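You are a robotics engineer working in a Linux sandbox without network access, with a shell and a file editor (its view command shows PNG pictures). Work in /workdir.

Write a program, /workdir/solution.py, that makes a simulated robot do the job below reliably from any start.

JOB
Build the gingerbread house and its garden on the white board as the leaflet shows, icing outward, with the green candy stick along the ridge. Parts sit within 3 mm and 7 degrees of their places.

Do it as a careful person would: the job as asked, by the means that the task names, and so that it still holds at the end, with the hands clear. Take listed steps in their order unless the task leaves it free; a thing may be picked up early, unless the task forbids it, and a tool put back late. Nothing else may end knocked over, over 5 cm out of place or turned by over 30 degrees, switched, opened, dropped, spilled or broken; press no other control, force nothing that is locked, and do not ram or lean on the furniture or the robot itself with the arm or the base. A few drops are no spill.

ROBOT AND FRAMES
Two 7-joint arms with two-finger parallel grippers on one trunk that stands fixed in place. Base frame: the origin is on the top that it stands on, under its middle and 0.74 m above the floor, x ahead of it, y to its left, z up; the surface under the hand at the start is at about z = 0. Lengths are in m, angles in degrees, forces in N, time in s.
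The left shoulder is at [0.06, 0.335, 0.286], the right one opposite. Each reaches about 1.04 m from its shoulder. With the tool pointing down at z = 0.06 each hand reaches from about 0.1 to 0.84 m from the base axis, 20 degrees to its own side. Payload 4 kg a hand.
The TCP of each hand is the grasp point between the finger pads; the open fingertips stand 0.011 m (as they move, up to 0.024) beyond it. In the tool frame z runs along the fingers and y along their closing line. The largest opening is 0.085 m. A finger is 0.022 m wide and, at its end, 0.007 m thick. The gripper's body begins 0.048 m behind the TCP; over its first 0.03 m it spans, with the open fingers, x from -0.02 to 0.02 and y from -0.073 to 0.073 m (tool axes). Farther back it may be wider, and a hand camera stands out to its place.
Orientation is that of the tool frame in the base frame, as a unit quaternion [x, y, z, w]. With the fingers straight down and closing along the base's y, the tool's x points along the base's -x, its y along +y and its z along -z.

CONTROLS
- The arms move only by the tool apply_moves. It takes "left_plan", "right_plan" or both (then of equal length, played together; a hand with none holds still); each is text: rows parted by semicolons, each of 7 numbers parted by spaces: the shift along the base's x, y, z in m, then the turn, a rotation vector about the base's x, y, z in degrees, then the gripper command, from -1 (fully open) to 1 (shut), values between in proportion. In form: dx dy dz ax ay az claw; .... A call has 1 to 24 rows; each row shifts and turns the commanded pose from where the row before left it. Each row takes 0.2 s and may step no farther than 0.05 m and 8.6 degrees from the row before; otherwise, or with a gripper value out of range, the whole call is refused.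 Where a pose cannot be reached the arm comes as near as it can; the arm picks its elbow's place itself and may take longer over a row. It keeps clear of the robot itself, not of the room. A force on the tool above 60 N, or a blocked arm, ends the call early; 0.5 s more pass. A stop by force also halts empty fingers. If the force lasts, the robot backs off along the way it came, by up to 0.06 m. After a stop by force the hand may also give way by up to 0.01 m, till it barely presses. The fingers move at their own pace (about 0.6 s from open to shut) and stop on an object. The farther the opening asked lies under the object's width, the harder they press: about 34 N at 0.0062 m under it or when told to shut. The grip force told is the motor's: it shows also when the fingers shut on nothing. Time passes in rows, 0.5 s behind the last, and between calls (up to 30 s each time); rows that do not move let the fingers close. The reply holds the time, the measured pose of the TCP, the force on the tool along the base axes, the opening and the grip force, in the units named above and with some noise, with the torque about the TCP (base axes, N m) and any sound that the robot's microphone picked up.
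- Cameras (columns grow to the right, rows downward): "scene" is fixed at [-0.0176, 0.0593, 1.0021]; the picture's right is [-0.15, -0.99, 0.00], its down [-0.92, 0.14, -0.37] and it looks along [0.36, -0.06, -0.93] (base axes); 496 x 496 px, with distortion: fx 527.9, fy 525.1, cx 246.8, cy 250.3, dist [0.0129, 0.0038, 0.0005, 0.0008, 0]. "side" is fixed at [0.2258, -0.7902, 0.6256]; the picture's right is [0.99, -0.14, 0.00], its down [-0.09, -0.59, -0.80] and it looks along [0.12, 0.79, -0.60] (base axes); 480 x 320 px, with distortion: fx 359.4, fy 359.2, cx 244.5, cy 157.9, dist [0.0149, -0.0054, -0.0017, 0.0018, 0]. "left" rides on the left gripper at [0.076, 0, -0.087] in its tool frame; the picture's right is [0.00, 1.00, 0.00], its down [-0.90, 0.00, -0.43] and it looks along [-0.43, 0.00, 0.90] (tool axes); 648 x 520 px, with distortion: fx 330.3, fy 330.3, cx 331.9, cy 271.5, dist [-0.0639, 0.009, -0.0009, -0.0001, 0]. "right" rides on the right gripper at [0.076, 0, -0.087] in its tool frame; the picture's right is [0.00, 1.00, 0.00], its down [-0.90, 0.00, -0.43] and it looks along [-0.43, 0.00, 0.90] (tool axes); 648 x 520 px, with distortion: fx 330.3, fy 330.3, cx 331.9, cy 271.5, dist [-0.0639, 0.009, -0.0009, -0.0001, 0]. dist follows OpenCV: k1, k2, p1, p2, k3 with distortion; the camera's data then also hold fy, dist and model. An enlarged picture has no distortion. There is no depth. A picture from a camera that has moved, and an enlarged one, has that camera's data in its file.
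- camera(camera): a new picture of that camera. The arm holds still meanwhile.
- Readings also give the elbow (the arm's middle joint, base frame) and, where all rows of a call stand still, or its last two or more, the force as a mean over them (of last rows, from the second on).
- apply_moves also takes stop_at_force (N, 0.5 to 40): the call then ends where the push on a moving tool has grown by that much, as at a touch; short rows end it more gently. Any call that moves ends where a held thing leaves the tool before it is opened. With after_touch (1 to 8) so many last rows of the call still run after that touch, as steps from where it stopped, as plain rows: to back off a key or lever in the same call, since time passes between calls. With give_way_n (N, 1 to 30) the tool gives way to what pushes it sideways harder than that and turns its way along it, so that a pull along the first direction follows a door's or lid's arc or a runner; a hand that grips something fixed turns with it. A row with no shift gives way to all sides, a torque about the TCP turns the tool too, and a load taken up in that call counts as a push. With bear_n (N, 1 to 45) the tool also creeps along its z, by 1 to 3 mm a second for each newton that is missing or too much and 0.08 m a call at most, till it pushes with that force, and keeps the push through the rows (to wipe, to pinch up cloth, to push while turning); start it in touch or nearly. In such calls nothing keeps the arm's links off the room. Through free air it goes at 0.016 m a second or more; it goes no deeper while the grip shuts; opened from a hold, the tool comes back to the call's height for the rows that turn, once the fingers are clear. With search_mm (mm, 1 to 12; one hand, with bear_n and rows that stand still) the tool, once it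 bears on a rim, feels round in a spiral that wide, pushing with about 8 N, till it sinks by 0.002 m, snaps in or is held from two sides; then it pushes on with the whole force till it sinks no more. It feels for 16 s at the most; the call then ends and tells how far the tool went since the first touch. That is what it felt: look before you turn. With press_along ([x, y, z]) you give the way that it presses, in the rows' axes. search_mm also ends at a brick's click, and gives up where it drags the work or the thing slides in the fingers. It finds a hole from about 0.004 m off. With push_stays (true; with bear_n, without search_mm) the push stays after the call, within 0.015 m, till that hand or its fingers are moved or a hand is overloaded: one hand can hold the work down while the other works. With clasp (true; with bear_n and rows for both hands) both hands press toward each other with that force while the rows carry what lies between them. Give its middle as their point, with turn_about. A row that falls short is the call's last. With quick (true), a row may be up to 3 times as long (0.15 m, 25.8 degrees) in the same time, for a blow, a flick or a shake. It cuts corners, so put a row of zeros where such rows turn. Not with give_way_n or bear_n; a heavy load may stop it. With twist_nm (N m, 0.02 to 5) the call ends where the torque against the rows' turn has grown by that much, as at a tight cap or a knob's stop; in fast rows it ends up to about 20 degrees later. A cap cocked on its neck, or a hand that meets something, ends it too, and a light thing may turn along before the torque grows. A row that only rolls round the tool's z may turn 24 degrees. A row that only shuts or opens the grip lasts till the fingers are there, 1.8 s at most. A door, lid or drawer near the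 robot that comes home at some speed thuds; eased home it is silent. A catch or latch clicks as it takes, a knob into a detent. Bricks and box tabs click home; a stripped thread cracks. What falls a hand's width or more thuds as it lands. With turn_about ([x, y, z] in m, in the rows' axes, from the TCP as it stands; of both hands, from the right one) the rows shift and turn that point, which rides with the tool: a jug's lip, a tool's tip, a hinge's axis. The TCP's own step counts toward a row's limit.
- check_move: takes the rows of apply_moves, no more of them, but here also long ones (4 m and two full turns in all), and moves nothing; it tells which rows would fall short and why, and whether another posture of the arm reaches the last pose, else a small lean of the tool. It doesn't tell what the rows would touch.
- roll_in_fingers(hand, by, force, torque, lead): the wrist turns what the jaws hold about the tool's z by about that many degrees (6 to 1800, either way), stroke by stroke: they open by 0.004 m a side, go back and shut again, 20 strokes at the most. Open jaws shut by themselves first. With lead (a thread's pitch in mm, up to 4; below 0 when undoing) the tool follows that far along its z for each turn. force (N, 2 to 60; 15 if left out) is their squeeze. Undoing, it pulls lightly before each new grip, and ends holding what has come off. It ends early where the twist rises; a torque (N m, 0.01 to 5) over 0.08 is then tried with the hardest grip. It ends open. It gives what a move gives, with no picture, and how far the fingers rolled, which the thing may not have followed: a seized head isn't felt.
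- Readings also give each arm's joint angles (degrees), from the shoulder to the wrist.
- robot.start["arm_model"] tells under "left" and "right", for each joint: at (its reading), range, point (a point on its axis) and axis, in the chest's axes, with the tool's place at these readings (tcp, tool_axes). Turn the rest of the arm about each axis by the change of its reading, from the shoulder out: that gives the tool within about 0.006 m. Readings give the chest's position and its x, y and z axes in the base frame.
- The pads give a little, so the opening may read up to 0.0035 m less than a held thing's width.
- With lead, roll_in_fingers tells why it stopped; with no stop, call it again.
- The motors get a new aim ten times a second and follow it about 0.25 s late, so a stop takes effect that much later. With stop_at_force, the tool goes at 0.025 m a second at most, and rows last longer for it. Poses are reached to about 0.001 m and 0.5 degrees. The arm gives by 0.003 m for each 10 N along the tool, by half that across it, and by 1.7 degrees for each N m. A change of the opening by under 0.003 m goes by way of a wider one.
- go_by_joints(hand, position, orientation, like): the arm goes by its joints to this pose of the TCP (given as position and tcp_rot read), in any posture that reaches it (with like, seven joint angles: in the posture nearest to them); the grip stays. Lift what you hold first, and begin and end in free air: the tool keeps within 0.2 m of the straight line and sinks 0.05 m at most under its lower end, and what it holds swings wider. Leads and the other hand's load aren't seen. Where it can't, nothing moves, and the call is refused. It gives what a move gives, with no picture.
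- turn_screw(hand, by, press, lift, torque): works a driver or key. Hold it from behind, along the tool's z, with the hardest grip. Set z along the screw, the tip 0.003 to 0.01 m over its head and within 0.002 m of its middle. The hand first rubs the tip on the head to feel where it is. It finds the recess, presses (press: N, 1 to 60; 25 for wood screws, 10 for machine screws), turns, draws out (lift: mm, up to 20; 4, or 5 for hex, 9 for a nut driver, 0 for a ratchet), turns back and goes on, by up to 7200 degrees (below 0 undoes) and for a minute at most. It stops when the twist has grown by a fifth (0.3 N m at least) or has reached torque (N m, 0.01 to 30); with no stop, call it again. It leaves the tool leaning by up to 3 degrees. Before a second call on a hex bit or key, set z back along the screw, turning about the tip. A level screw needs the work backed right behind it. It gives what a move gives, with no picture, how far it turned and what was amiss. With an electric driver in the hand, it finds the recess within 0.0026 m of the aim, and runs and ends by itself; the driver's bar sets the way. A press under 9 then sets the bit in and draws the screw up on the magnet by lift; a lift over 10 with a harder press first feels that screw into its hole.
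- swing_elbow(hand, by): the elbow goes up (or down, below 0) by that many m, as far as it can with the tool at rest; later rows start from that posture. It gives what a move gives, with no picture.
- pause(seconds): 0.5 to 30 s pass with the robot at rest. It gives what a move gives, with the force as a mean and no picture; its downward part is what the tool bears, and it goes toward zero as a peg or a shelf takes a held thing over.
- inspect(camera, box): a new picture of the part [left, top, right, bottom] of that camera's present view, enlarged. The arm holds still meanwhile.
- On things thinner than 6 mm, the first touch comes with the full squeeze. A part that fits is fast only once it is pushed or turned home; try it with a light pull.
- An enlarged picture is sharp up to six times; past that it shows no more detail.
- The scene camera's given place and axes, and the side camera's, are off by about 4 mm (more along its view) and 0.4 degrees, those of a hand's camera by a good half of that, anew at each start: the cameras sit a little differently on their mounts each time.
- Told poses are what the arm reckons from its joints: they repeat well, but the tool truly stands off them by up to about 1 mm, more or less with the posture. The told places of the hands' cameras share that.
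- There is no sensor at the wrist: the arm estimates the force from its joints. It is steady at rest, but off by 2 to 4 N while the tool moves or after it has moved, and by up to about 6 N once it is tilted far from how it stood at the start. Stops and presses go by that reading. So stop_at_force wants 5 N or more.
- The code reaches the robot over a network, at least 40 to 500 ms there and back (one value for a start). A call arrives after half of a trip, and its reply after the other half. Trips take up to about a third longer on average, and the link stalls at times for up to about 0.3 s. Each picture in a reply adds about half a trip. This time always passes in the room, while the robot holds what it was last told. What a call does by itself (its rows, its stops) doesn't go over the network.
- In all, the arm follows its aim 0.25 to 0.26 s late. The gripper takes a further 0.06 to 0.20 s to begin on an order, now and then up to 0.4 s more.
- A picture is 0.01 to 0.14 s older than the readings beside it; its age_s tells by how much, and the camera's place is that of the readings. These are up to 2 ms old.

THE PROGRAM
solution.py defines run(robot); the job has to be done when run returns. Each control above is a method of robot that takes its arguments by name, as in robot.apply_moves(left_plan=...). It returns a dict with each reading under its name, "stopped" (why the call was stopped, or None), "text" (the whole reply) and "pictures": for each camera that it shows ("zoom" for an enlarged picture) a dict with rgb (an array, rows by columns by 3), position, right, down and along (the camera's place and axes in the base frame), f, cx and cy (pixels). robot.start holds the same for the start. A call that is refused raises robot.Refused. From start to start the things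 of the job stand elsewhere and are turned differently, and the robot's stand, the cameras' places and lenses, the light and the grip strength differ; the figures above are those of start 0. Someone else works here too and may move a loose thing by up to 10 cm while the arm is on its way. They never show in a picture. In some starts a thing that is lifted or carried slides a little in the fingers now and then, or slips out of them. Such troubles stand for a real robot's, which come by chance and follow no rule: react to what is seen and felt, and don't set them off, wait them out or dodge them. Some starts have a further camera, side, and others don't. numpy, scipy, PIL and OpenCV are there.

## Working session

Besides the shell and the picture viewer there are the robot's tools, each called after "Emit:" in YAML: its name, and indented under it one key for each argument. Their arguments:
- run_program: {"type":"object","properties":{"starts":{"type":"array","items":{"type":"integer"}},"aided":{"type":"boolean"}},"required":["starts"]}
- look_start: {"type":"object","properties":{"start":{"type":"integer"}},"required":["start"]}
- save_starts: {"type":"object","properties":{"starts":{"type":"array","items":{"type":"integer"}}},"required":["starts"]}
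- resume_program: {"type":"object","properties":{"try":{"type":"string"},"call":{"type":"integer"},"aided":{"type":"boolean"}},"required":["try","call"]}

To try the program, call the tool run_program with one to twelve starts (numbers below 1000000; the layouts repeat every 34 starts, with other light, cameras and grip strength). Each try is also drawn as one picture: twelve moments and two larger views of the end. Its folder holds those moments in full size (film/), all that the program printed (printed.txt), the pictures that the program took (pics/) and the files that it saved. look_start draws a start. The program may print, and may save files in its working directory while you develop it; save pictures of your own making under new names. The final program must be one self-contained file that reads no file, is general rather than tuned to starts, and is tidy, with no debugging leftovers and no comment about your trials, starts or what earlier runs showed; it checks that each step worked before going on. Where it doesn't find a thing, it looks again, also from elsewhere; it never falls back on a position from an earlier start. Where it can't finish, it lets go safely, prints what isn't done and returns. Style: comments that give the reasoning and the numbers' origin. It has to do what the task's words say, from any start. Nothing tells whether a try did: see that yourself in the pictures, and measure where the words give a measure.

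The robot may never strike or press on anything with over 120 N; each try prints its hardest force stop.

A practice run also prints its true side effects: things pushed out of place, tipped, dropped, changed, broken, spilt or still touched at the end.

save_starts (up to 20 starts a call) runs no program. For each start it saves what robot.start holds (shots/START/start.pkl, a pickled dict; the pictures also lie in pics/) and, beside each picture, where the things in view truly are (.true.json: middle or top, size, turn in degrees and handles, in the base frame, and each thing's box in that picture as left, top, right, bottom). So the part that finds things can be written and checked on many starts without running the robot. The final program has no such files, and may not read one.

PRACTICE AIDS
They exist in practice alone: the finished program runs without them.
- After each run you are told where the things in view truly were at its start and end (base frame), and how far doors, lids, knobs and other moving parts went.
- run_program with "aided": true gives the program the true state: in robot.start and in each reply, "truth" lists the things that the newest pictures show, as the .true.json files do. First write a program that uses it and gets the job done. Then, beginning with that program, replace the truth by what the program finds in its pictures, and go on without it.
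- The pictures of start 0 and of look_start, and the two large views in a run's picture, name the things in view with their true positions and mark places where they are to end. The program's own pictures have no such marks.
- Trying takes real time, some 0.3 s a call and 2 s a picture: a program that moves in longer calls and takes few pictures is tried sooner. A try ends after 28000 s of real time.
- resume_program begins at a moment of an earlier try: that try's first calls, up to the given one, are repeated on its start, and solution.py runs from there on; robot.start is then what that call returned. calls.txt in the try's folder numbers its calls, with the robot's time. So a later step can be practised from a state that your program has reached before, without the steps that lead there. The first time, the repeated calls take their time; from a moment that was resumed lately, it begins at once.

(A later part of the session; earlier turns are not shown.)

```bash
cd /workdir; for s in 422 427 428 429 434; do echo "== $s"; sed -n '/FORCED FAULT stick/,/plan [lr]/p' runs/042_start$s/out.txt | grep "verify\|plan candy\|grip\| at \|!!\|held" | cut -c1-130; done; for s in 425 428 434 435 436 438 440; do echo "== $s"; grep -A9 "FORCED FAULT [^s]" runs/042_start$s/out.txt | grep -v refit | cut -c1-130; done
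```

```text
== 422
 301   530 f133  held 1.0 210 1.4 1.4 False
 308   537 f134  held 1.0 205 1.1 1.4 False
 314   545 f141  verify 2 [-0.1  3.4  0.2  0.3 -0.  -0. ]
 314   545 f141 plan candy stick 5.3 [('leave', 'left', 'candy stick')] 11 [-0.71  0.   -0.71] [ 5.  0. 83.]
 320   558 f143  at [-0.  -0.1  0.2  0.1  0.   0.1]
 321   559 f143  grip 11.0 5.0 10.9 20.5
 325   562 f145  held 0.99 205 1.4 0.6 False
 332   569 f146  held 0.99 209 1.3 0.6 False
 338   577 f153  verify 2 [-0.  -0.1  0.1  0.3  0.  -0. ]
== 427
 327   661 f122  held 0.98 213 0.6 0.9 False
 332   666 f123  held 1.0 213 0.5 1.2 False
 338   674 f130  verify 2 [-0.   2.8  0.1  0.1 -0.  -0.1]
 338   674 f130 plan candy stick 5.2 [('leave', 'left', 'candy stick')] 11 [-0.71  0.   -0.71] [ 5.  0. 83.]
 344   689 f132  at [-0.4  0.3 -0.7 -0.3  0.  -0.2]
 345   695 f132  grip 11.0 5.0 10.8 10.6
 349   697 f134  held 0.97 210 0.8 0.7 False
 356   705 f135  held 1.0 210 0.9 0.8 False
 362   713 f142  verify 2 [-0.1  0.5  0.2  0.1 -0.   0.1]
== 428
 356   580 f133  held 1.0 208 0.7 0.8 False
 363   587 f134  held 1.0 208 0.7 0.8 False
 373   608 f141  verify 2 [ 0.   3.1  0.  -0.6 -0.  -0.4]
 373   608 f141 plan candy stick 6.1 [('leave', 'right', 'candy stick')] 11 [-0.71  0.   -0.71] [ 6.  0. 84.]
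 383   636 f143  at [-0.3 -0.1  0.8  0.3 -0.2  0.3]
 384   638 f143  grip 11.0 5.0 10.9 29.8
 388   642 f145  held 1.0 213 0.8 0.3 False
 395   648 f146  held 1.0 213 0.9 0.3 False
 405   670 f153  verify 2 [-0.  -0.5  0.  -0.6 -0.   0. ]
== 429
 349   732 f140  held 0.99 190 0.5 0.3 False
 354   739 f141  held 0.99 189 1.0 0.3 False
 363   759 f148  verify 2 [ 0.1  4.2  0.   0.5 -0.   0.3]
 363   759 f148 plan candy stick 6.0 [('leave', 'left', 'candy stick')] 11 [-0.71  0.   -0.71] [ 6.  0. 84.]
 372   789 f150  at [-0.  -0.  -0.3  0.  -0.1  0.1]
 373   790 f150  grip 11.0 5.0 10.8 12.4
 377   795 f152  held 0.99 211 0.7 0.2 False
 384   804 f153  held 0.99 211 0.7 0.2 False
 393   826 f160  verify 2 [ 0.1  0.1  0.   0.3 -0.   0.3]
== 434
 294   559 f104  held 0.97 211 1.7 1.2 False
 299   565 f105  held 0.98 212 1.5 1.3 False
 305   575 f112  verify 2 [ 0.1  3.8  0.2  0.2 -0.  -0. ]
 305   575 f112 plan candy stick 5.3 [('leave', 'right', 'candy stick')] 11 [-0.71  0.   -0.71] [ 5.  0. 83.]
 311   591 f114  at [ 0.4  0.6  0.1  0.  -0.1  0. ]
 312   592 f114  grip 11.0 5.0 10.8 12.0
 316   597 f116  held 0.96 204 1.0 0.1 False
 323   605 f117  held 0.95 204 1.0 0.4 False
 329   616 f124  verify 2 [ 0.  -0.8  0.1  0.1 -0.  -0.1]
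== 425
  36    90 f14 FORCED FAULT wall
  38    93 f14  forced 6.7 5.0
  40    95 f14  grip 6.6 6.2 6.7 0.1
  42    98 f14  grip 6.6 6.2 6.7 1.3
  44   100 f14  grip 6.6 6.2 6.7 2.7
  48   107 f17  held 1.0 180 1.9 0.3 True
  48   107 f17 !! left wall: it has slid in the fingers
  52   111 f18   fingers [  0.96 149.32]
== 428
 231   392 f96 FORCED FAULT roof
 233   394 f96  forced 5.4 34.7
 235   396 f96  grip 6.6 6.2 6.1 0.3
 237   398 f96  grip 6.6 6.2 6.1 0.0
 239   400 f96  grip 6.6 6.2 6.5 0.0
 241   402 f96  grip 6.6 6.2 7.1 0.1
 243   404 f96  grip 6.6 6.2 6.5 0.2
 245   406 f96  grip 6.6 6.2 6.8 0.1
 247   409 f96 !! left roof: the fingers closed to 6.8 mm
 252   416 f96 over board 0.96 0.96 [5. 0.]
== 434
 334   631 f127 FORCED FAULT fence
 336   634 f127  forced 6.8 4.7
 338   636 f127  grip 6.6 6.2 6.8 3.3
 342   644 f130  held 1.0 93 0.6 0.1 False
 347   652 f130   line [0 0 0] [ 0.6  0.5 -0.3]
 349   654 f130  in 0.1 [-0.4 -0.6 -0.   0.1 -0.1  0. ]
 349   654 f131  held 1.0 79 0.4 0.3 False
== 435
 107   207 f40 FORCED FAULT door gable
 109   210 f40  forced 5.7 25.4
 111   212 f40  grip 6.6 6.2 6.1 0.6
 113   214 f40  grip 6.6 6.2 6.5 0.0
 115   216 f40  grip 6.6 6.2 6.5 0.1
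 117   218 f40  grip 6.6 6.2 6.1 2.7
 121   224 f42  held 0.97 125 0.1 0.2 False
 124   228 f42   line [0 0 0] [-0.1 -0.1  0.7]
 126   232 f42  in 0.4 [-0.5  0.3 -0.4  0.2 -0.2  0. ]
== 436
 199   366 f86 FORCED FAULT tabbed tree
 201   369 f86  forced 5.5 28.8
 203   371 f86  grip 6.6 6.2 6.5 1.1
 205   373 f86  grip 6.6 6.2 6.5 0.1
 207   375 f86  grip 6.6 6.2 7.2 0.0
 209   377 f86  grip 6.6 6.2 6.5 0.4
 211   379 f86  grip 6.6 6.2 6.5 0.1
 213   381 f86  grip 6.6 6.2 7.2 0.1
 215   384 f86 !! tabbed tree half: the fingers closed to 7.2 mm
 222   402 f86 over board 0.92 0.92 [2. 0.]
== 438
 178   359 f65 FORCED FAULT pointed tree
 180   362 f65  forced 5.1000000000000005 32.2
 182   365 f65  grip 6.6 6.2 5.9 0.1
 187   372 f67  held 1.0 91 0.5 0.6 False
 192   379 f67   line [0 0 0] [0.9 0.2 0.3]
 194   383 f67  in 0.7 [-0.3  0.3 -0.7 -0.1  0.  -0.1]
 194   383 f68  held 1.0 80 0.4 0.7 False
== 440
  95   190 f41 FORCED FAULT window gable
  97   193 f41  forced 5.5 32.6
  99   195 f41  grip 6.6 6.2 6.0 0.2
 104   203 f43  held 1.0 164 0.5 0.2 False
 107   207 f43   line [0 0 0] [-0.2  0.2 -0.7]
 109   211 f43  in 1.0 [-0.5 -0.2 -1.  -0.1  0.   0.2]
 109   211 f44  held 1.0 159 0.6 0.1 False
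```

```bash
cd /workdir && ls && wc -l src/*.py hooks.py && cat build.sh && cat hooks.py
```

```text
__pycache__
a.txt
b.txt
bak
blocked.py
build.sh
d1.pkl
d2.pkl
dev.py
drops.py
e1.py
e2.py
e3.py
e4.py
e5.py
e6.py
e7.py
e8.py
ed1.py
ed2.py
gw.py
hooks.py
leaflets.pkl
lg.py
m.png
m2.py
m3.py
m4.py
meas.py
mk.sh
mock.py
mont.py
o1.txt
o2.txt
ov.py
pics
raw.py
rb.py
runs
shots
solution.py
src
start0
strips.py
t1.py
t10.py
t100.py
t101.py
t102.py
t103.py
t104.py
t105.py
t106.py
t107.py
t108.py
t109.py
t11.py
t110.py
t111.py
t12.py
t13.py
t14.py
t15.py
t16.py
t17.py
t2.py
t20.py
t21.py
t22.py
t3.py
t30.py
t31.py
t4.py
t40.py
t41.py
t42.py
t43.py
t5.py
t50.py
t51.py
t52.py
t53.py
t54.py
t55.py
t56.py
t57.py
t58.py
t59.py
t6.py
t60.py
t61.py
t62.py
t63.py
t64.py
t65.py
t66.py
t67.py
t68.py
t69.py
t7.py
t70.py
t71.py
t72.py
t73.py
t74.py
t75.py
t76.py
t77.py
t78.py
t79.py
t8.py
t80.py
t81.py
t82.py
t83.py
t84.py
t85.py
t86.py
t87.py
t88.py
t9.py
t90.py
t91.py
t92.py
t93.py
t94.py
t95.py
t96.py
t97.py
t98.py
t99.py
v
v1.png
wl.py
   101 src/a_math.py
   225 src/b_shapes.py
    82 src/c_kin.py
   246 src/d_vision.py
   121 src/e_room.py
   182 src/f_search.py
   191 src/g_kit.py
   475 src/h_plan.py
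   229 src/i_hands.py
   352 src/j_survey.py
   473 src/k_job.py
   119 hooks.py
  2796 total
#!/bin/bash
cd /workdir
python - "$@" <<'P'
import glob,sys
s='\n\n'.join(open(f).read() for f in sorted(glob.glob('src/*.py')))
if 'final' not in sys.argv: s+=open('hooks.py').read()
else: s='\n'.join(l for l in s.split('\n') if not l.endswith('#D')).replace('print(f"!! ','print(f"')
open('solution.py','w').write(s); compile(s,'s','exec'); print(len(s.splitlines()),'lines')
P


# ---- development hooks
RESUME, LIMIT, MAXFAIL, AFTER = None, 1700, 14, None
import pickle as _pk, os as _os, time as _time, sys as _sys, types as _types
np.set_printoptions(precision=2, suppress=True, linewidth=200)
_os.makedirs("fits", exist_ok=True); _os.makedirs("state", exist_ok=True)
_fit, _call, _install, _print, _N, _clock = Hands.fit, Hands.call, Job.install, print, [0, 0, 0], [0.0]
class _Abort(BaseException): pass
def print(*a):
    with open("out.txt", "a") as f: _print("%4d %5.0f f%d" % (_N[1], _clock[0], _N[0]), *[str(x).replace("np.float64", "") for x in a], file=f)
    if str(a[0]).startswith(("!!", "not done", "the house", "stopped")): _print("%d" % _N[1], *a)
    if str(a[0]).startswith("!!"):
        _N[2] += 1
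        if _N[2] > MAXFAIL: raise _Abort
_m = _types.ModuleType("sol"); _sys.modules["sol"] = _m
for _c in (Room, Arm, Thing, Shape, View, Chain, Seat, Stop, Grasp):
    _c.__module__ = "sol"; setattr(_m, _c.__name__, _c)
_named = {**{("shape", k): v for k, v in SHAPES.items()}, **{("seat", s.name): s for g in STEPS for s in g}}
_ids = {id(v): k for k, v in _named.items()}
def _dump(obj, path):
    p = _pk.Pickler(open(path, "wb")); p.persistent_id = lambda o: _ids.get(id(o)); p.dump(obj)
def _load(path):
    p = _pk.Unpickler(open(path, "rb")); p.persistent_load = _named.get; return p.load()
View.__getstate__ = lambda v: {**v.__dict__, "rgb": v.rgb.astype(np.uint8)}
View.__setstate__ = lambda v, d: v.__dict__.update(d, rgb=d["rgb"].astype(np.float32))
def _overlay(fit, k, scale=1.5):
    e = fit.edges[k]; im = cv2.resize(e.view.rgb[:, :, ::-1].astype(np.uint8), None, fx=scale, fy=scale, interpolation=cv2.INTER_CUBIC)
    for p, ww, d in zip(e.pixels, fit.matches[k][1], e.distinct):
        c = ((0, 255, 0) if ww > 0.12 else (0, 0, 255)) if d else ((255, 255, 0) if ww > 0.12 else (255, 0, 255))
        cv2.circle(im, tuple(np.round(((p + .5) * scale - .5) * 16).astype(int)), int(8 * scale), c, -1, cv2.LINE_AA, 4)
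    return cv2.copyMakeBorder(im, 0, max(780 - im.shape[0], 0), 0, 0, 0)[:780]
def _fit2(self, views, loose, widths, *a, **k):
    keep = views[0].arm is not None or views[0].f > 700
    if keep:
        _N[0] += 1
        _dump((self.room, views, loose, widths, a, k), "fits/%03d.pkl" % _N[0])
    fit = _fit(self, views, loose, widths, *a, **k)
    if keep:
        cv2.imwrite("fits/%03d.jpg" % _N[0], np.hstack([_overlay(fit, j) for j in range(len(views))]))
    return fit
def _call2(self, control, **a):
    robot = self.robot
    class Spy:
        Refused = robot.Refused
        def __getattr__(_, name):
            def f(**k):
                _N[1] += 1
                r = getattr(robot, name)(**k); _clock[0] = r.get("clock", _clock[0])
                with open("log.txt", "a") as o: o.write("%d %s %s\n -> %s\n" % (_N[1], name, str(k)[:300], r.get("text")))
                if name == "go_by_joints" or "sound" in r.get("text", ""): print("   *", name, [l for l in r["text"].splitlines() if "sound" in l], r.get("stopped"))
                return r
            return f
    if _clock[0] > LIMIT: raise _Abort
    self.robot = Spy()
    try: return _call(self, control, **a)
    finally: self.robot = robot
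def _save(self):
    _dump((self.room, self.scene, self.scene_error, _N[:2]), "state/%03d.pkl" % _N[1])
def _install2(self, *a):
    _save(self); return _install(self, *a)
_look_over = Survey.look_over
def _look_over2(self):
    _save(self); return _look_over(self)
Hands.fit, Hands.call, Job.install, Survey.look_over = _fit2, _call2, _install2, _look_over2
_BOARDS = {0: (398, 39), 1: (216, -20), 2: (287, 49), 3: (350, 149), 4: (370, -134), 5: (363, -102), 6: (294, 78), 7: (438, -10), 8: (335, -43), 9: (357, 96), 10: (334, 137), 11: (306, -144), 12: (336, 4), 13: (388, -218), 14: (311, 4), 15: (289, 4), 16: (263, -116), 17: (338, -105), 18: (226, -107), 19: (371, -112), 20: (418, 33), 21: (348, -52), 22: (305, -74), 23: (296, 39), 24: (376, -239), 25: (211, -37), 26: (339, -44), 27: (330, 0), 28: (293, -102), 29: (336, -19), 30: (246, -1), 31: (219, 63), 32: (400, 140), 33: (290, -2)}
DROPS = {}
_play, _todo = Hands.play, []
def _play2(self, arm, poses, **o):
    if not _todo and "board" in self.room.things and not self.room.unknown:
        xy = self.room.things["board"].T[:2, 3]
        _todo.append(dict(DROPS.get(min(_BOARDS, key=lambda k: np.linalg.norm(xy - _BOARDS[k])), {})))
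    part = arm.load
    if part and _todo and part.kind in _todo[0] and not o and len(poses) > 10 and _sys._getframe(2).f_code.co_name == "leave":
        k = int(_todo[0].pop(part.kind) * (len(poses) - 1))
        _play(self, arm, poses[:k + 1])
        claw, arm.load = arm.claw, None
        print("FORCED DROP", part.kind, part.T[:3, 3].round())
        self.fingers(arm, arm.width + 12)
        arm.claw = claw
        _play(self, arm, [arm.T, arm.T])
        arm.load = part
        return _play(self, arm, [arm.T] + poses[k:k + 4])
    return _play(self, arm, poses, **o)
Hands.play = _play2
FAULTS = {14: ["stick"], 17: ["stick", "wall"], 19: ["stick"], 20: ["stick", "roof"], 21: ["stick"], 26: ["stick", "fence"], 27: ["door gable"], 28: ["tabbed tree"], 30: ["pointed tree"], 32: ["window gable"]}
_faults, _leave, _grip = [], Job.leave, Hands.grip
def _fault(self, kind):
    if not _faults:
        xy = self.room.things["board"].T[:2, 3]
        _faults.append(list(FAULTS.get(min(_BOARDS, key=lambda k: np.linalg.norm(xy - _BOARDS[k])), [])))
    if kind in _faults[0]:
        _faults[0].remove(kind); print("FORCED FAULT", kind); return True
def _leave2(self, part, stop):
    if part.kind == "stick" and stop.seat.base == "board" and _fault(self, "stick"):
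        stop.release = shift(y=3.8) @ stop.release
    return _leave(self, part, stop)
def _grip2(self, arm, part, grasp):
    if grasp.width == 2 * PLATE and _fault(self, part.kind):
        opening = arm.width; self.fingers(arm, 4.8); self.call("pause", seconds=1); print(" forced", arm.width, arm.grip); self.fingers(arm, opening)
    return _grip(self, arm, part, grasp)
Job.leave, Hands.grip = _leave2, _grip2
_install3 = Job.install
Job.install = lambda self, seat, parts: _install3(self, seat, parts) or bool(DROPS) and seat.kind in ("fence", "door", "tabbed tree", "pointed tree", "stick", "cane")
_run = run
def run(robot):
    t0 = _time.time()
    if RESUME:
        def init(self, robot):
            self.robot = robot; self.room, self.scene, self.scene_error, _N[:2] = _load(RESUME)
        Job.__init__, Job.survey = init, AFTER or (lambda self: None)
    try:
        _run(robot)
    except _Abort:
        _print("ABORT")
    except Exception:
        import traceback
        print(traceback.format_exc()); _print("CRASH", traceback.format_exc()[-300:])
    print("real", round(_time.time() - t0), "cpu", round(_time.process_time()))
```

```bash
cd /workdir && cat src/k_job.py
```

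```text
# ---------------------------------------------------------------- the job

def faces_camera(part):
    """Whether this is a plate that is held across, by its side edges, so that the hand's camera sees its face."""
    sight = unit(apply(part.local, part.shape.middle) - HAND_CAMERA[:3, 3])
    return part.kind not in LYING and abs(part.local[1, 0]) > 0.7 and abs(sight @ part.local[:3, 1]) > 0.25


def sidesteps(part, seat):
    """Where a part is tried in turn, off its aim in its own axes. The chamfers catch it from about 1.5 mm away."""
    if seat.hole:
        # Candy is measured anew after a miss, so every fourth try is straight again.
        triples = [arc(0, 0, radius, start, start + 240, 3) for radius, start in ((2.2, 0), (2.2, 60), (4, 30), (4, 90))]
        return [(0, 0, 0)] + [(x, y, 0) for triple in triples for x, y in [(0, 0)] + triple]
    if part.kind in LYING:
        return [(0, 0, 0)]
    if part.kind == "roof" and seat.base == "board":
        return [(0, 0, 0), (0, 0, 1.5), (0, 0, -1.5), (1.2, 0, 0), (-1.2, 0, 0), (0, 0, 3)]
    return [(0, y, 0) for y in (0, 0.9, -0.9, 1.8, -1.8)]


class Job(Survey):

    def take(self, part, stop):
        """Grips the part where it stands or lies, or in the other hand, and frees it."""
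        arm, grasp, holder = stop.arm, stop.grasp, part.base if part.base in self.room.arms else None
        if not holder:
            part.put(stop.T, part.base)
        self.travel(arm, stop.before, grasp.opening(True))
        view = self.look(arm)
        if part.base and not holder:
            self.locate(part.base, view, bare=not any(part.seat in seats for seats in STEPS))
        seated = part.seat and part.base and (part.kind in LYING or any(near(part.local, T, 1.5, 3) for T in part.seat.poses))
        if seated and part.seat.hole:
            part.local = rooted(part)
        least = 0.25 if seated else 0.55  # gingerbread hardly stands out from a rack's wood
        loose = slotted(part) if seated else adrift(part, 2, 1) if holder else resting(part, 2, 1)
        if self.refit([view], loose, least, FINE if seated else COARSE) < least:
            if not holder:
                part.lose()
            raise Failed("it isn't where it was")
        target = part.T @ grasp.T
        if not near(arm.T @ shift(z=BACK), target, 12, 12):
            raise Failed("it lies differently than it seemed from afar")
        stopped = (self.slide(arm, target @ shift(z=8 - BACK), target @ shift(z=-6), pace=5, stop_at_force=10)
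                   or self.slide(arm, target, pace=3, stop_at_force=10))
        print(" at", step(arm.T, target).round(1))  #D
        if not near(arm.T, target, 3, 2.5):
            self.back_off(arm)
            raise Failed(f"the fingers didn't get there: {stopped}")
        if not self.grip(arm, part, grasp):
            closed = arm.width
            self.fingers(arm, grasp.opening(True))
            self.back_off(arm)
            raise Failed(f"the fingers closed to {closed:.1f} mm")

        # The pads square the part and centre it.
        out, error = self.room.way_out(part.seat), step(inv(grasp.T), inv(arm.T) @ part.T)
        part.local, part.base, part.seat = moved(inv(grasp.T), error * (1, 0, 1, 0, 1, 0)), arm, None
        arm.load, arm.held_width, arm.held_grip = part, arm.width, arm.grip
        part.done, part.slid, part.false_alarms = False, not seated, 0
        if holder:
            holder.load = None
            self.fingers(holder, holder.held_width + 8)
            self.back_off(holder)
        elif self.slide(arm, shift(*out) @ arm.T, pace=5, stop_at_force=20):
            arm.load = None
            part.lose()
            self.fingers(arm, grasp.opening(False))
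            self.back_off(arm)
            raise Failed("it doesn't come free")

    def slide_of(self, arm, view):
        """Measures how far a plate that faces the hand's camera has slid along its height, and takes that into account.

        The view errs by up to 1.5 mm and 2.5 degrees, and doesn't tell the plate's distance.
        """
        part, before, tries = arm.load, arm.load.local, []
        for slide in (0, 5, -5, 10, -10):
            part.local = before @ shift(z=slide)
            support, length = self.fit([view], [(part, part.local @ shift(z=18), (0.2, 0.02, 3, 3, 0.5, 1))], FINE).of[part]
            tries.append((support, part.local) if length > 50 else (0.85 * (slide == 0), before))  # the house may hide it
            if tries[-1][0] > 0.94:
                break
        support, found = max(tries, key=lambda item: item[0])
        _, _, slide, lean, _, _ = step(np.eye(4), inv(before) @ found)
        part.slid = support < 0.8 - 0.15 * part.false_alarms
        part.local = before if part.slid else found if abs(lean) > 3 else before @ shift(z=slide * (abs(slide) > 2))
        print(" slide", round(support, 2), round(length), step(np.eye(4), inv(before) @ found).round(1))  #D
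        return np.inf if part.slid else apart(before, part.local)[0]

    def still_held(self, arm, view, allowed):
        """Whether the hand's own camera shows the part in the fingers as expected, within allowed mm.

        Mostly it sees the part edge on, or from above; that tells of a slide, but doesn't measure it.
        """
        part, before, candy = arm.load, arm.load.local, arm.load.kind in LYING
        if faces_camera(part):
            return self.slide_of(arm, view) < np.inf
        support, length = self.fit([view], [gripped(part, 1, 2.5 if candy else 1)], FINE).of[part]
        pads = shift(z=15)
        distance, angle = apart(pads, part.local @ inv(before) @ pads)
        allowed += candy + part.false_alarms
        part.local = before
        part.slid = length > 20 and (support < 0.6 - 0.2 * part.false_alarms or distance > allowed
                                     or angle > allowed * (4 if candy or arm.held_width > 20 else 1.3))
        print(" held", round(support, 2), round(length), round(distance, 1), round(angle, 1), part.slid)  #D
        return not part.slid

    def rocked(self, part, view):
        """The pose in the tool at which the hand's camera finds a cane; that tells the hook's turn to 1.5 degrees."""
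        held = part.local
        self.fit([view], [(part, pose(held[:3, :3], (0, 0, 17)), (1, 1, 1, 4, 4, 8))], (4,) + FINE)
        support = self.refit([view], gripped(part, 1, 2.5), 0, FINE[1:])
        found, part.local = part.local, held
        print("  rocked", round(support, 2), step(np.eye(4), inv(held) @ found).round(1))  #D
        return found if support > 0.75 else held

    def gauge(self, part, views):
        """Fits a held part to views from two sides, and tells how well they support it."""
        before = part.local
        # A search over a wide range can stray, so it has to do better than the pose that was expected.
        expected = self.refit(views, gripped(part, 1, 2), 0) + 0.02, part.local
        part.local = before
        for _ in range(2):
            self.refit(views, gripped(part, 5, 8), 0, COARSE[:3])
        searched = self.refit(views, gripped(part, 1, 2), 0), part.local
        support, part.local = max(expected, searched, key=lambda item: item[0])
        return support

    def cross_check(self, part, base, own):
        """Measures candy that is held over a hole, with the other hand's camera too; tells whether that worked.

        The own camera can't tell how far away the foot is. Both views are set right by the board or rack in them.
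        """
        arm, before = part.base, part.local
        other, shaft = self.room.other(arm), apply(part.T, grid([0], [0], range(0, 41, 10)))
        sight = unit((shaft[0] - own.T[:3, 3]) * (1, 1, 0))
        try:
            side = self.visit([other], shaft, 330, OBLIQUE, liking=lambda ways: 0.4 + 0.6 * np.abs(np.cross(ways, sight)[:, 2]))
        except NoWay:
            return False
        side = self.align(self.closer(side, shaft[0], 100), base, bare=True)
        self.park(other)
        if self.gauge(part, [side, own]) < 0.75:
            part.local = before
            return False
        print(" crossed", step(before, part.local).round(1))  #D
        part.slid, arm.held_width = False, arm.width
        return True

    def measure_load(self, arm):
        """Holds the part up to the scene camera, which measures it from the side against a finger."""
        part, before = arm.load, arm.load.local
        for q in self.room.showings(arm, self.scene)[:30:10]:
            self.travel(arm, q)
            own = self.look(arm)
            side = self.closer(self.scene, apply(part.T, part.shape.middle), part.shape.radius + 35)
            side.arm, side.tool, side.width = arm, arm.T, arm.width
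            fingers = self.fit([side], [], COARSE, [side], (5, 5, 3, 0.05, 0.05, 0.2)).support()
            print("  fingers", np.round(fingers, 2))  #D
            self.gauge(part, [side, own])
            if fingers[0] > 0.6 and self.refit([side, own], gripped(part, 1, 1), 0, FINE, shaky=[side],
                                               sigma=(1, 1, 2, 0, 0, 0.2)) > 0.75:
                middle = shift(*part.shape.middle)
                part.slid, part.false_alarms = False, (part.false_alarms + 1) * near(before @ middle, part.local @ middle, 1.5, 3)
                arm.held_width = arm.width
                print(" measured", step(before @ shift(*part.shape.middle), part.local @ shift(*part.shape.middle)).round(1))  #D
                return
            part.local = before
        part.slid, part.false_alarms = False, part.false_alarms + 1  # the seat is tried with the pose as last known
        raise Failed("it can't be made out in the fingers")

    def aim(self, part, stop, height=0.0, aside=(0, 0, 0)):
        """The tool's pose that holds the part this high over its seat, and aside of it in the part's own axes."""
        over = self.room.frame(stop.seat) @ shift(*-height * stop.seat.way) @ stop.release
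        return over @ stop.place @ shift(*aside) @ inv(part.local)

    def shortfall(self, part, stop):
        """How far the part has still to go into its seat; a roof is measured at its holes."""
        point = vec(0, 0, 36.7 * (part.kind == "roof"))
        way = self.room.frame(stop.seat)[:3, :3] @ stop.seat.way
        return (apply(self.aim(part, stop) @ part.local, point) - apply(part.T, point)) @ way

    def line_up(self, part, stop, aside):
        """Brings the part to 2 mm before its seat. The arm stops up to 1 mm off; each step takes out what the last one left."""
        way = self.room.frame(stop.seat)[:3, :3] @ stop.seat.way
        for height in (9, 5.5, 2, 4, 2):
            target = self.aim(part, stop, stop.seat.depth + height, aside)
            if self.slide(stop.arm, target, pace=3, stop_at_force=7) or not near(stop.arm.T, target, 3, 2.5):
                print("  early stop", height)  #D
                return False
            miss = step(part.T, target @ part.local)[:3]
            if height == 2 and np.linalg.norm(np.cross(miss, way)) < 0.5:
                break
        print("  line", np.round(aside, 1), miss.round(1))  #D
        return True

    def point_hook(self, part, stop, view):
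        """Turns a cane in its hole until the hook points the right way, or as far as there is room for the hand."""
        arm, foot = stop.arm, shift(*part.T[:3, 3])
        error = step(arm.T @ self.rocked(part, view), self.room.frame(stop.seat) @ stop.place)[5]
        fingers, fixed = Solids(gripper_boxes(stop.grasp.opening(False))), Solids(self.room.furniture())
        for angle in np.sign(error) * np.arange(abs(error), 2.5, -2):
            target = foot @ turn(z=angle) @ inv(foot) @ arm.T
            leaving = np.array([target @ shift(z=-d) for d in (0, 15, 30, BACK)])
            if fingers.gaps(leaving[:, None] @ fingers.T, fixed).min() > 1 and self.reaches(arm, [arm.T, target, leaving[-1]]):
                print("  hook", round(error, 1), round(angle, 1))  #D
                self.slide(arm, target, pace=1, stop_at_force=7)
                return

    def push(self, part, stop, aside):
        """Lowers the part from there, and tells whether it went home.

        Gingerbread is held so lightly that it slides in the fingers when it meets a rim, and the hand goes on.
        """
        arm, seat = stop.arm, stop.seat
        enough = max(seat.depth - 9, 3) if part.kind in LYING else 3  # from this near, it drops home when it is let go
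        if faces_camera(part):
            # The fingers are close to the foot here, so it must not slide far: a first push only tries the slot.
            guided = seat.depth - stop.release[2, 3]
            enough = guided - 3.5
            self.slide(arm, self.aim(part, stop, guided - 5.5, aside), pace=2.5, stop_at_force=7)
            if self.slide_of(arm, self.look(arm)) > 2 and self.shortfall(part, stop) > enough:
                return False
        self.slide(arm, self.aim(part, stop, -1, aside), pace=2.5 if seat.depth < 30 else 4, stop_at_force=7)
        view, short = self.look(arm), self.shortfall(part, stop)
        print(" in", round(short, 1), step(arm.T, self.aim(part, stop)).round(1))  #D
        if part.kind == "roof" and seat.base == "board":
            # A roof that lies on the lugs only rocks between the pads; the view tells its gap to 0.6 mm.
            held = part.local
            self.locate(self.room.things["board"], view)
            support = self.refit([view], (part, pose(held[:3, :3], (0, 0, 15)), (1, 0.3, 1, 2, 1, 1)), 0)
            short, part.local = self.shortfall(part, stop), held
            print("  gap", round(short, 1))  #D
            return support > 0.6 and short < 1.5
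        home = self.still_held(arm, view, 3.5) and self.shortfall(part, stop) < enough
        if seat.hole and part.kind == "cane" and home:
            self.point_hook(part, stop, view)
        return home

    def insert(self, part, stop, view):
        """Puts the part into its seat; after a miss it is tried a little to the side. Tells whether it is fully home."""
        arm, seat, asides = stop.arm, stop.seat, sidesteps(part, stop.seat)
        if not seat.base:  # on the table, it only has to be set down
            self.slide(arm, self.aim(part, stop), pace=3, stop_at_force=7)
            return False
        fingers, fixed = Solids(gripper_boxes(arm.width + 4)), Solids(self.room.furniture())

        def room_at(aside=(0, 0, 0)):
            return fingers.gaps(self.aim(part, stop, 0, aside) @ fingers.T, fixed)[0]

        for _ in asides:
            # A cane that has turned between the pads lets them close: by 0.3 mm at 8 degrees.
            part.slid = part.kind in LYING and arm.width < arm.held_width - 0.25 or not self.still_held(arm, view, 1.6)
            checked = (seat.hole and (part.slid or part.misses or part.kind == "lollipop")
                       and self.cross_check(part, self.room.things[seat.base], view))
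            if part.slid:
                raise Failed("it has slid in the fingers")
            if part.kind == "cane":
                # One that has turned in the fingers may soon fall. It is safest in its hole, however the hook points.
                options = []
                for twist in range(-24, 25, 3):
                    stop.release = stop.place @ turn(z=twist) @ inv(stop.place)
                    options.append((min(room_at(), 2) - abs(twist) / 30, stop.release))
                stop.release = max(options, key=lambda option: option[0])[1]
            aside = asides[part.misses % len(asides)]
            if room_at() < -1.5 or not near(arm.T, self.aim(part, stop, seat.depth + HOVER), 30, 25):
                raise Failed("it has shifted too far in the fingers")
            if room_at(aside) > min(room_at() - 1, 2.5):
                if self.line_up(part, stop, aside) and self.push(part, stop, aside):
                    return True
                # Halfway down a cross slot it can't fall any more, and mostly drops home once it is let go.
                if seat.depth > 50 and self.shortfall(part, stop) < 35:
                    return False
                way = self.room.frame(seat)[:3, :3] @ seat.way
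                self.slide(arm, shift(*way * (self.shortfall(part, stop) - seat.depth - HOVER)) @ arm.T, pace=5)
                view = self.look(arm)
                # Seen edge on, the slide of an upright plate can't be ruled out.
                part.slid = not faces_camera(part) and (part.slid or part.kind not in LYING and part.kind != "roof")
                if seat.hole:
                    part.slid = not checked and part.misses % 4 == 0 and (part.misses > 0 or part.kind == "lollipop")
            part.misses += 1
            if part.slid:
                break
        raise Failed("it didn't go in")

    def leave(self, part, stop):
        arm, seat, base = stop.arm, stop.seat, self.room.things.get(stop.seat.base)
        self.travel(arm, stop.before)
        view = self.look(arm)
        if base:
            self.locate(base, view, bare=stop.place[2, 3] <= 0 and seat.depth < 30)
        home = self.insert(part, stop, view)
        arm.load, part.local, part.base, part.seat, part.slid, part.misses = None, stop.place, base, seat, False, 0
        self.fingers(arm, stop.grasp.opening(False))
        self.back_off(arm)
        self.verify(part, self.look(arm), home)

    def pose_near(self, part, views, place):
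        """The best supported pose of a part that was let go, with that support: at its place, or stuck on the way there."""
        tries = []
        for along in (0, 8, -8, 16, -16) if part.kind == "stick" and not part.seat.hole else ():
            part.local = place @ shift(z=along)
            tries.append((self.refit(views, slotted(part), 0, (4,) + FINE) + 0.02 * (along == 0), part.local))
        for height in (0, 10, 30):
            if not any(support > 0.9 for support, _ in tries):
                part.local = shift(*-part.seat.way * height) @ place
                tries.append((self.refit(views, adrift(part, 3, 4), 0, COARSE if height else FINE), part.local))
        return max(tries, key=lambda item: item[0])

    def verify(self, part, view, went_home):
        """Makes sure that a part which was let go sits in its seat; from further sides, while that isn't clear."""
        place, base, middle = part.local, part.base, shift(*part.shape.middle)
        views = [self.align(view, base) if base else view]

        def sits():
            """The job allows 3 mm and 7 degrees. Sideways and from below the seat holds the part; there, more is an
            error of sight. Candy leans as far as its hole lets it, some 3 degrees, whatever is done."""
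            error = step(place @ middle, part.local @ middle)
            error[:3] -= part.seat.way * np.clip(error[:3] @ part.seat.way, 0, 2.5)
            error[3:] -= place[:3, 2] * (error[3:] @ place[:3, 2]) * (part.kind in ROUND)
            free = place[:3, 2] if part.kind == "stick" else part.seat.way
            print(" verify", len(views), error.round(1))  #D
            if part.seat.hole:
                return near(place, part.local, 2.4, 12) and abs(error[5]) < 5
            return abs(error[:3] @ free) < 2.4 and np.linalg.norm(error[:3]) < 3.8 and np.linalg.norm(error[3:]) < 6

        least = 0.8 if base is self.room.things["board"] else 0.3  # gingerbread hardly stands out from a rack's wood
        clear = base and went_home and part.kind != "stick"  # an error of sight along the ridge would show in no other way
        if not (clear and self.refit(views, slotted(part), least) > least and sits()):
            for _ in range(2):
                part.local, normal, last = place, part.T[:3, 0 if part.kind == "stick" else 1], views[-1].T[:3, 2]
                view = self.visit(self.room.arms, outline_points(part), 210, OBLIQUE + (0, 15, 30), without=[part],
                                  liking=lambda sight: (0.5 + 0.5 * np.abs(sight @ normal)) * (1 - (sight @ last).clip(0) ** 4))
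                views.append(self.align(view, base) if base else view)
                support, part.local = self.pose_near(part, views, place)
                if support > 0.8:
                    break
            if support < 0.6:
                part.local = place
                part.lose()
                raise Failed("it isn't where it was let go")
            if part.seat.hole and near(place, part.local, 8, 90) and abs(step(place, part.local)[2]) < 3:
                part.local = rooted(part)
                self.refit(views, slotted(part), 0)
        if sits():
            part.done = any(part.seat in seats for seats in STEPS)
            if part.kind not in LYING:
                part.local = place

    def install(self, seat, parts):
        """Fills the seat with one of the parts. After any trouble, it plans anew from what is then known."""
        room, surprised = self.room, False
        parts = [part for part in parts if not part.done]
        for _ in range(14):
            stop = None
            try:
                for arm in room.arms:
                    if arm.load and arm.load.slid:
                        self.measure_load(arm)
                if surprised or all(part.lost for part in parts):
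                    self.look_over()
                if all(part.lost for part in parts):
                    self.find(parts[0])
                    parts[0].done = parts[0].seat is seat and any(near(parts[0].local, T, 2.4, 6) for T in seat.poses)
                    if parts[0].done:
                        return True
                cost, part, stops = room.choose([part for part in parts if not part.lost], seat)
                print("plan", seat.name, round(cost, 1), [(s.task, s.arm.name, s.seat and s.seat.name) for s in stops][1:],  #D
                      stops[0].grasp.width, stops[0].grasp.T[:3, 2].round(2), apply(stops[0].grasp.T, vec(0, 0, 24)).round())  #D
                parts, surprised = [part], False
                for stop in stops:
                    if stop.task == "take":
                        self.take(part, stop)
                    elif stop.task == "offer":
                        self.travel(stop.arm, stop.before)
                    elif stop.task == "leave":
                        self.leave(part, stop)
                    if stop.task == "leave" or part.slid:
                        break
                if part.done:
                    return True
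            except Failed as trouble:
                print(f"!! {seat.name}: {trouble}")
                if isinstance(trouble, NoWay) and surprised:
                    if parts[0].base not in room.arms or not self.put_down(parts[0].base):
                        return False
                surprised = not parts[0].slid
                if stop and surprised and not parts[0].lost:
                    room.setbacks.append((stop.arm, stop.T @ stop.grasp.T))
        return False

    def review(self):
        """Looks at the whole board from two sides; later steps could have disturbed what was built before."""
        board, parts = self.room.things["board"], [part for part in self.room.parts if part.done]
        points, seen = np.array([apply(p.T, p.shape.middle) for p in parts]), {}
        for side in (1, -1):
            best = board.T[:3, :3] @ unit(vec(0.5 * side, 0.6, -1))
            view = self.visit(self.room.arms, points, 280, (-15, 0, 15, 30, 45, 60), without=parts,
                              liking=lambda sight: (sight @ best).clip(0) ** 3)
            self.locate(board, view)
            fit = self.fit([view], [standing(board, 0.5)], FINE[2:])
            for part in parts:
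                share, length = fit.of[part]
                if length > 30 and share >= seen.get(part, (0, None))[0]:
                    seen[part] = share, view
            print("review", [(p.kind[:6], round(fit.of[p][0], 2), round(fit.of[p][1])) for p in parts])  #D
        for part, (share, view) in seen.items():
            if share < 0.5:
                part.done = False
                self.verify(part, view, True)

    def put_down(self, arm):
        """Leaves what the arm holds where it is safe: in an opening of a rack, or just over a free spot of the table."""
        room, part = self.room, arm.load
        held = [Grasp(inv(part.local), arm.held_width, 0)]
        seats = [seat for seat in room.spare_seats(part) if seat.base not in ("board", None)]
        for spot in room.free_spots(part):
            poses = [T @ pose(part.T[:3, :3], (0, 0, 0)) @ shift(*-part.shape.middle) for T in spun(spot, 8)]
            seats.append(Seat("the table", part.kind, [shift(z=-apply(T, part.shape.corners)[:, 2].min()) @ T for T in poses],
                              0, releases=[shift(z=2), shift(z=15)], base=None))
        for seat in seats:
            for _, (stop,) in sorted(room.placings(part, seat, seat.poses, held), key=lambda plan: plan[0])[:2]:
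                try:
                    self.leave(part, stop)
                except Failed as trouble:
                    print(f"putting the {part.kind} down: {trouble}")
                if not arm.load:
                    return True
        return False

    def open_seats(self):
        filled = [part.seat for part in self.room.parts if part.done]
        return [left for seats in STEPS for left in [[seat for seat in seats if seat not in filled]] if left]

    def build(self):
        """Takes the leaflet's steps in their order. Later ones rest on earlier ones, so a step that fails ends the
        job, unless its part is in its seat and only just too far off."""
        for _ in range(2):
            for seats in self.open_seats():
                for seat, parts in self.room.order(seats):
                    if not (self.install(seat, parts)
                            or any(part.seat is seat and near(part.local, T, 4, 12) for part in parts for T in seat.poses)):
                        return
            try:
                self.review()
            except Failed as trouble:
                print(f"checking the house: {trouble}")
            if not self.open_seats():
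                return

    def clear(self):
        """Empties the hands and takes them away."""
        for arm in sorted(self.room.arms, key=lambda arm: arm.T[2, 3]):
            try:
                if arm.load:
                    self.put_down(arm)
                self.park(arm)
            except Failed as trouble:
                print(f"clearing the {arm.name} hand: {trouble}")


def run(robot):
    job = Job(robot)
    try:
        job.survey()
        job.build()
    except Failed as trouble:
        print(f"stopped: {trouble}")
    job.clear()
    left = [seat.name for seats in job.open_seats() for seat in seats]
    print("not done: " + ", ".join(left) if left else "the house and its garden are built")
```

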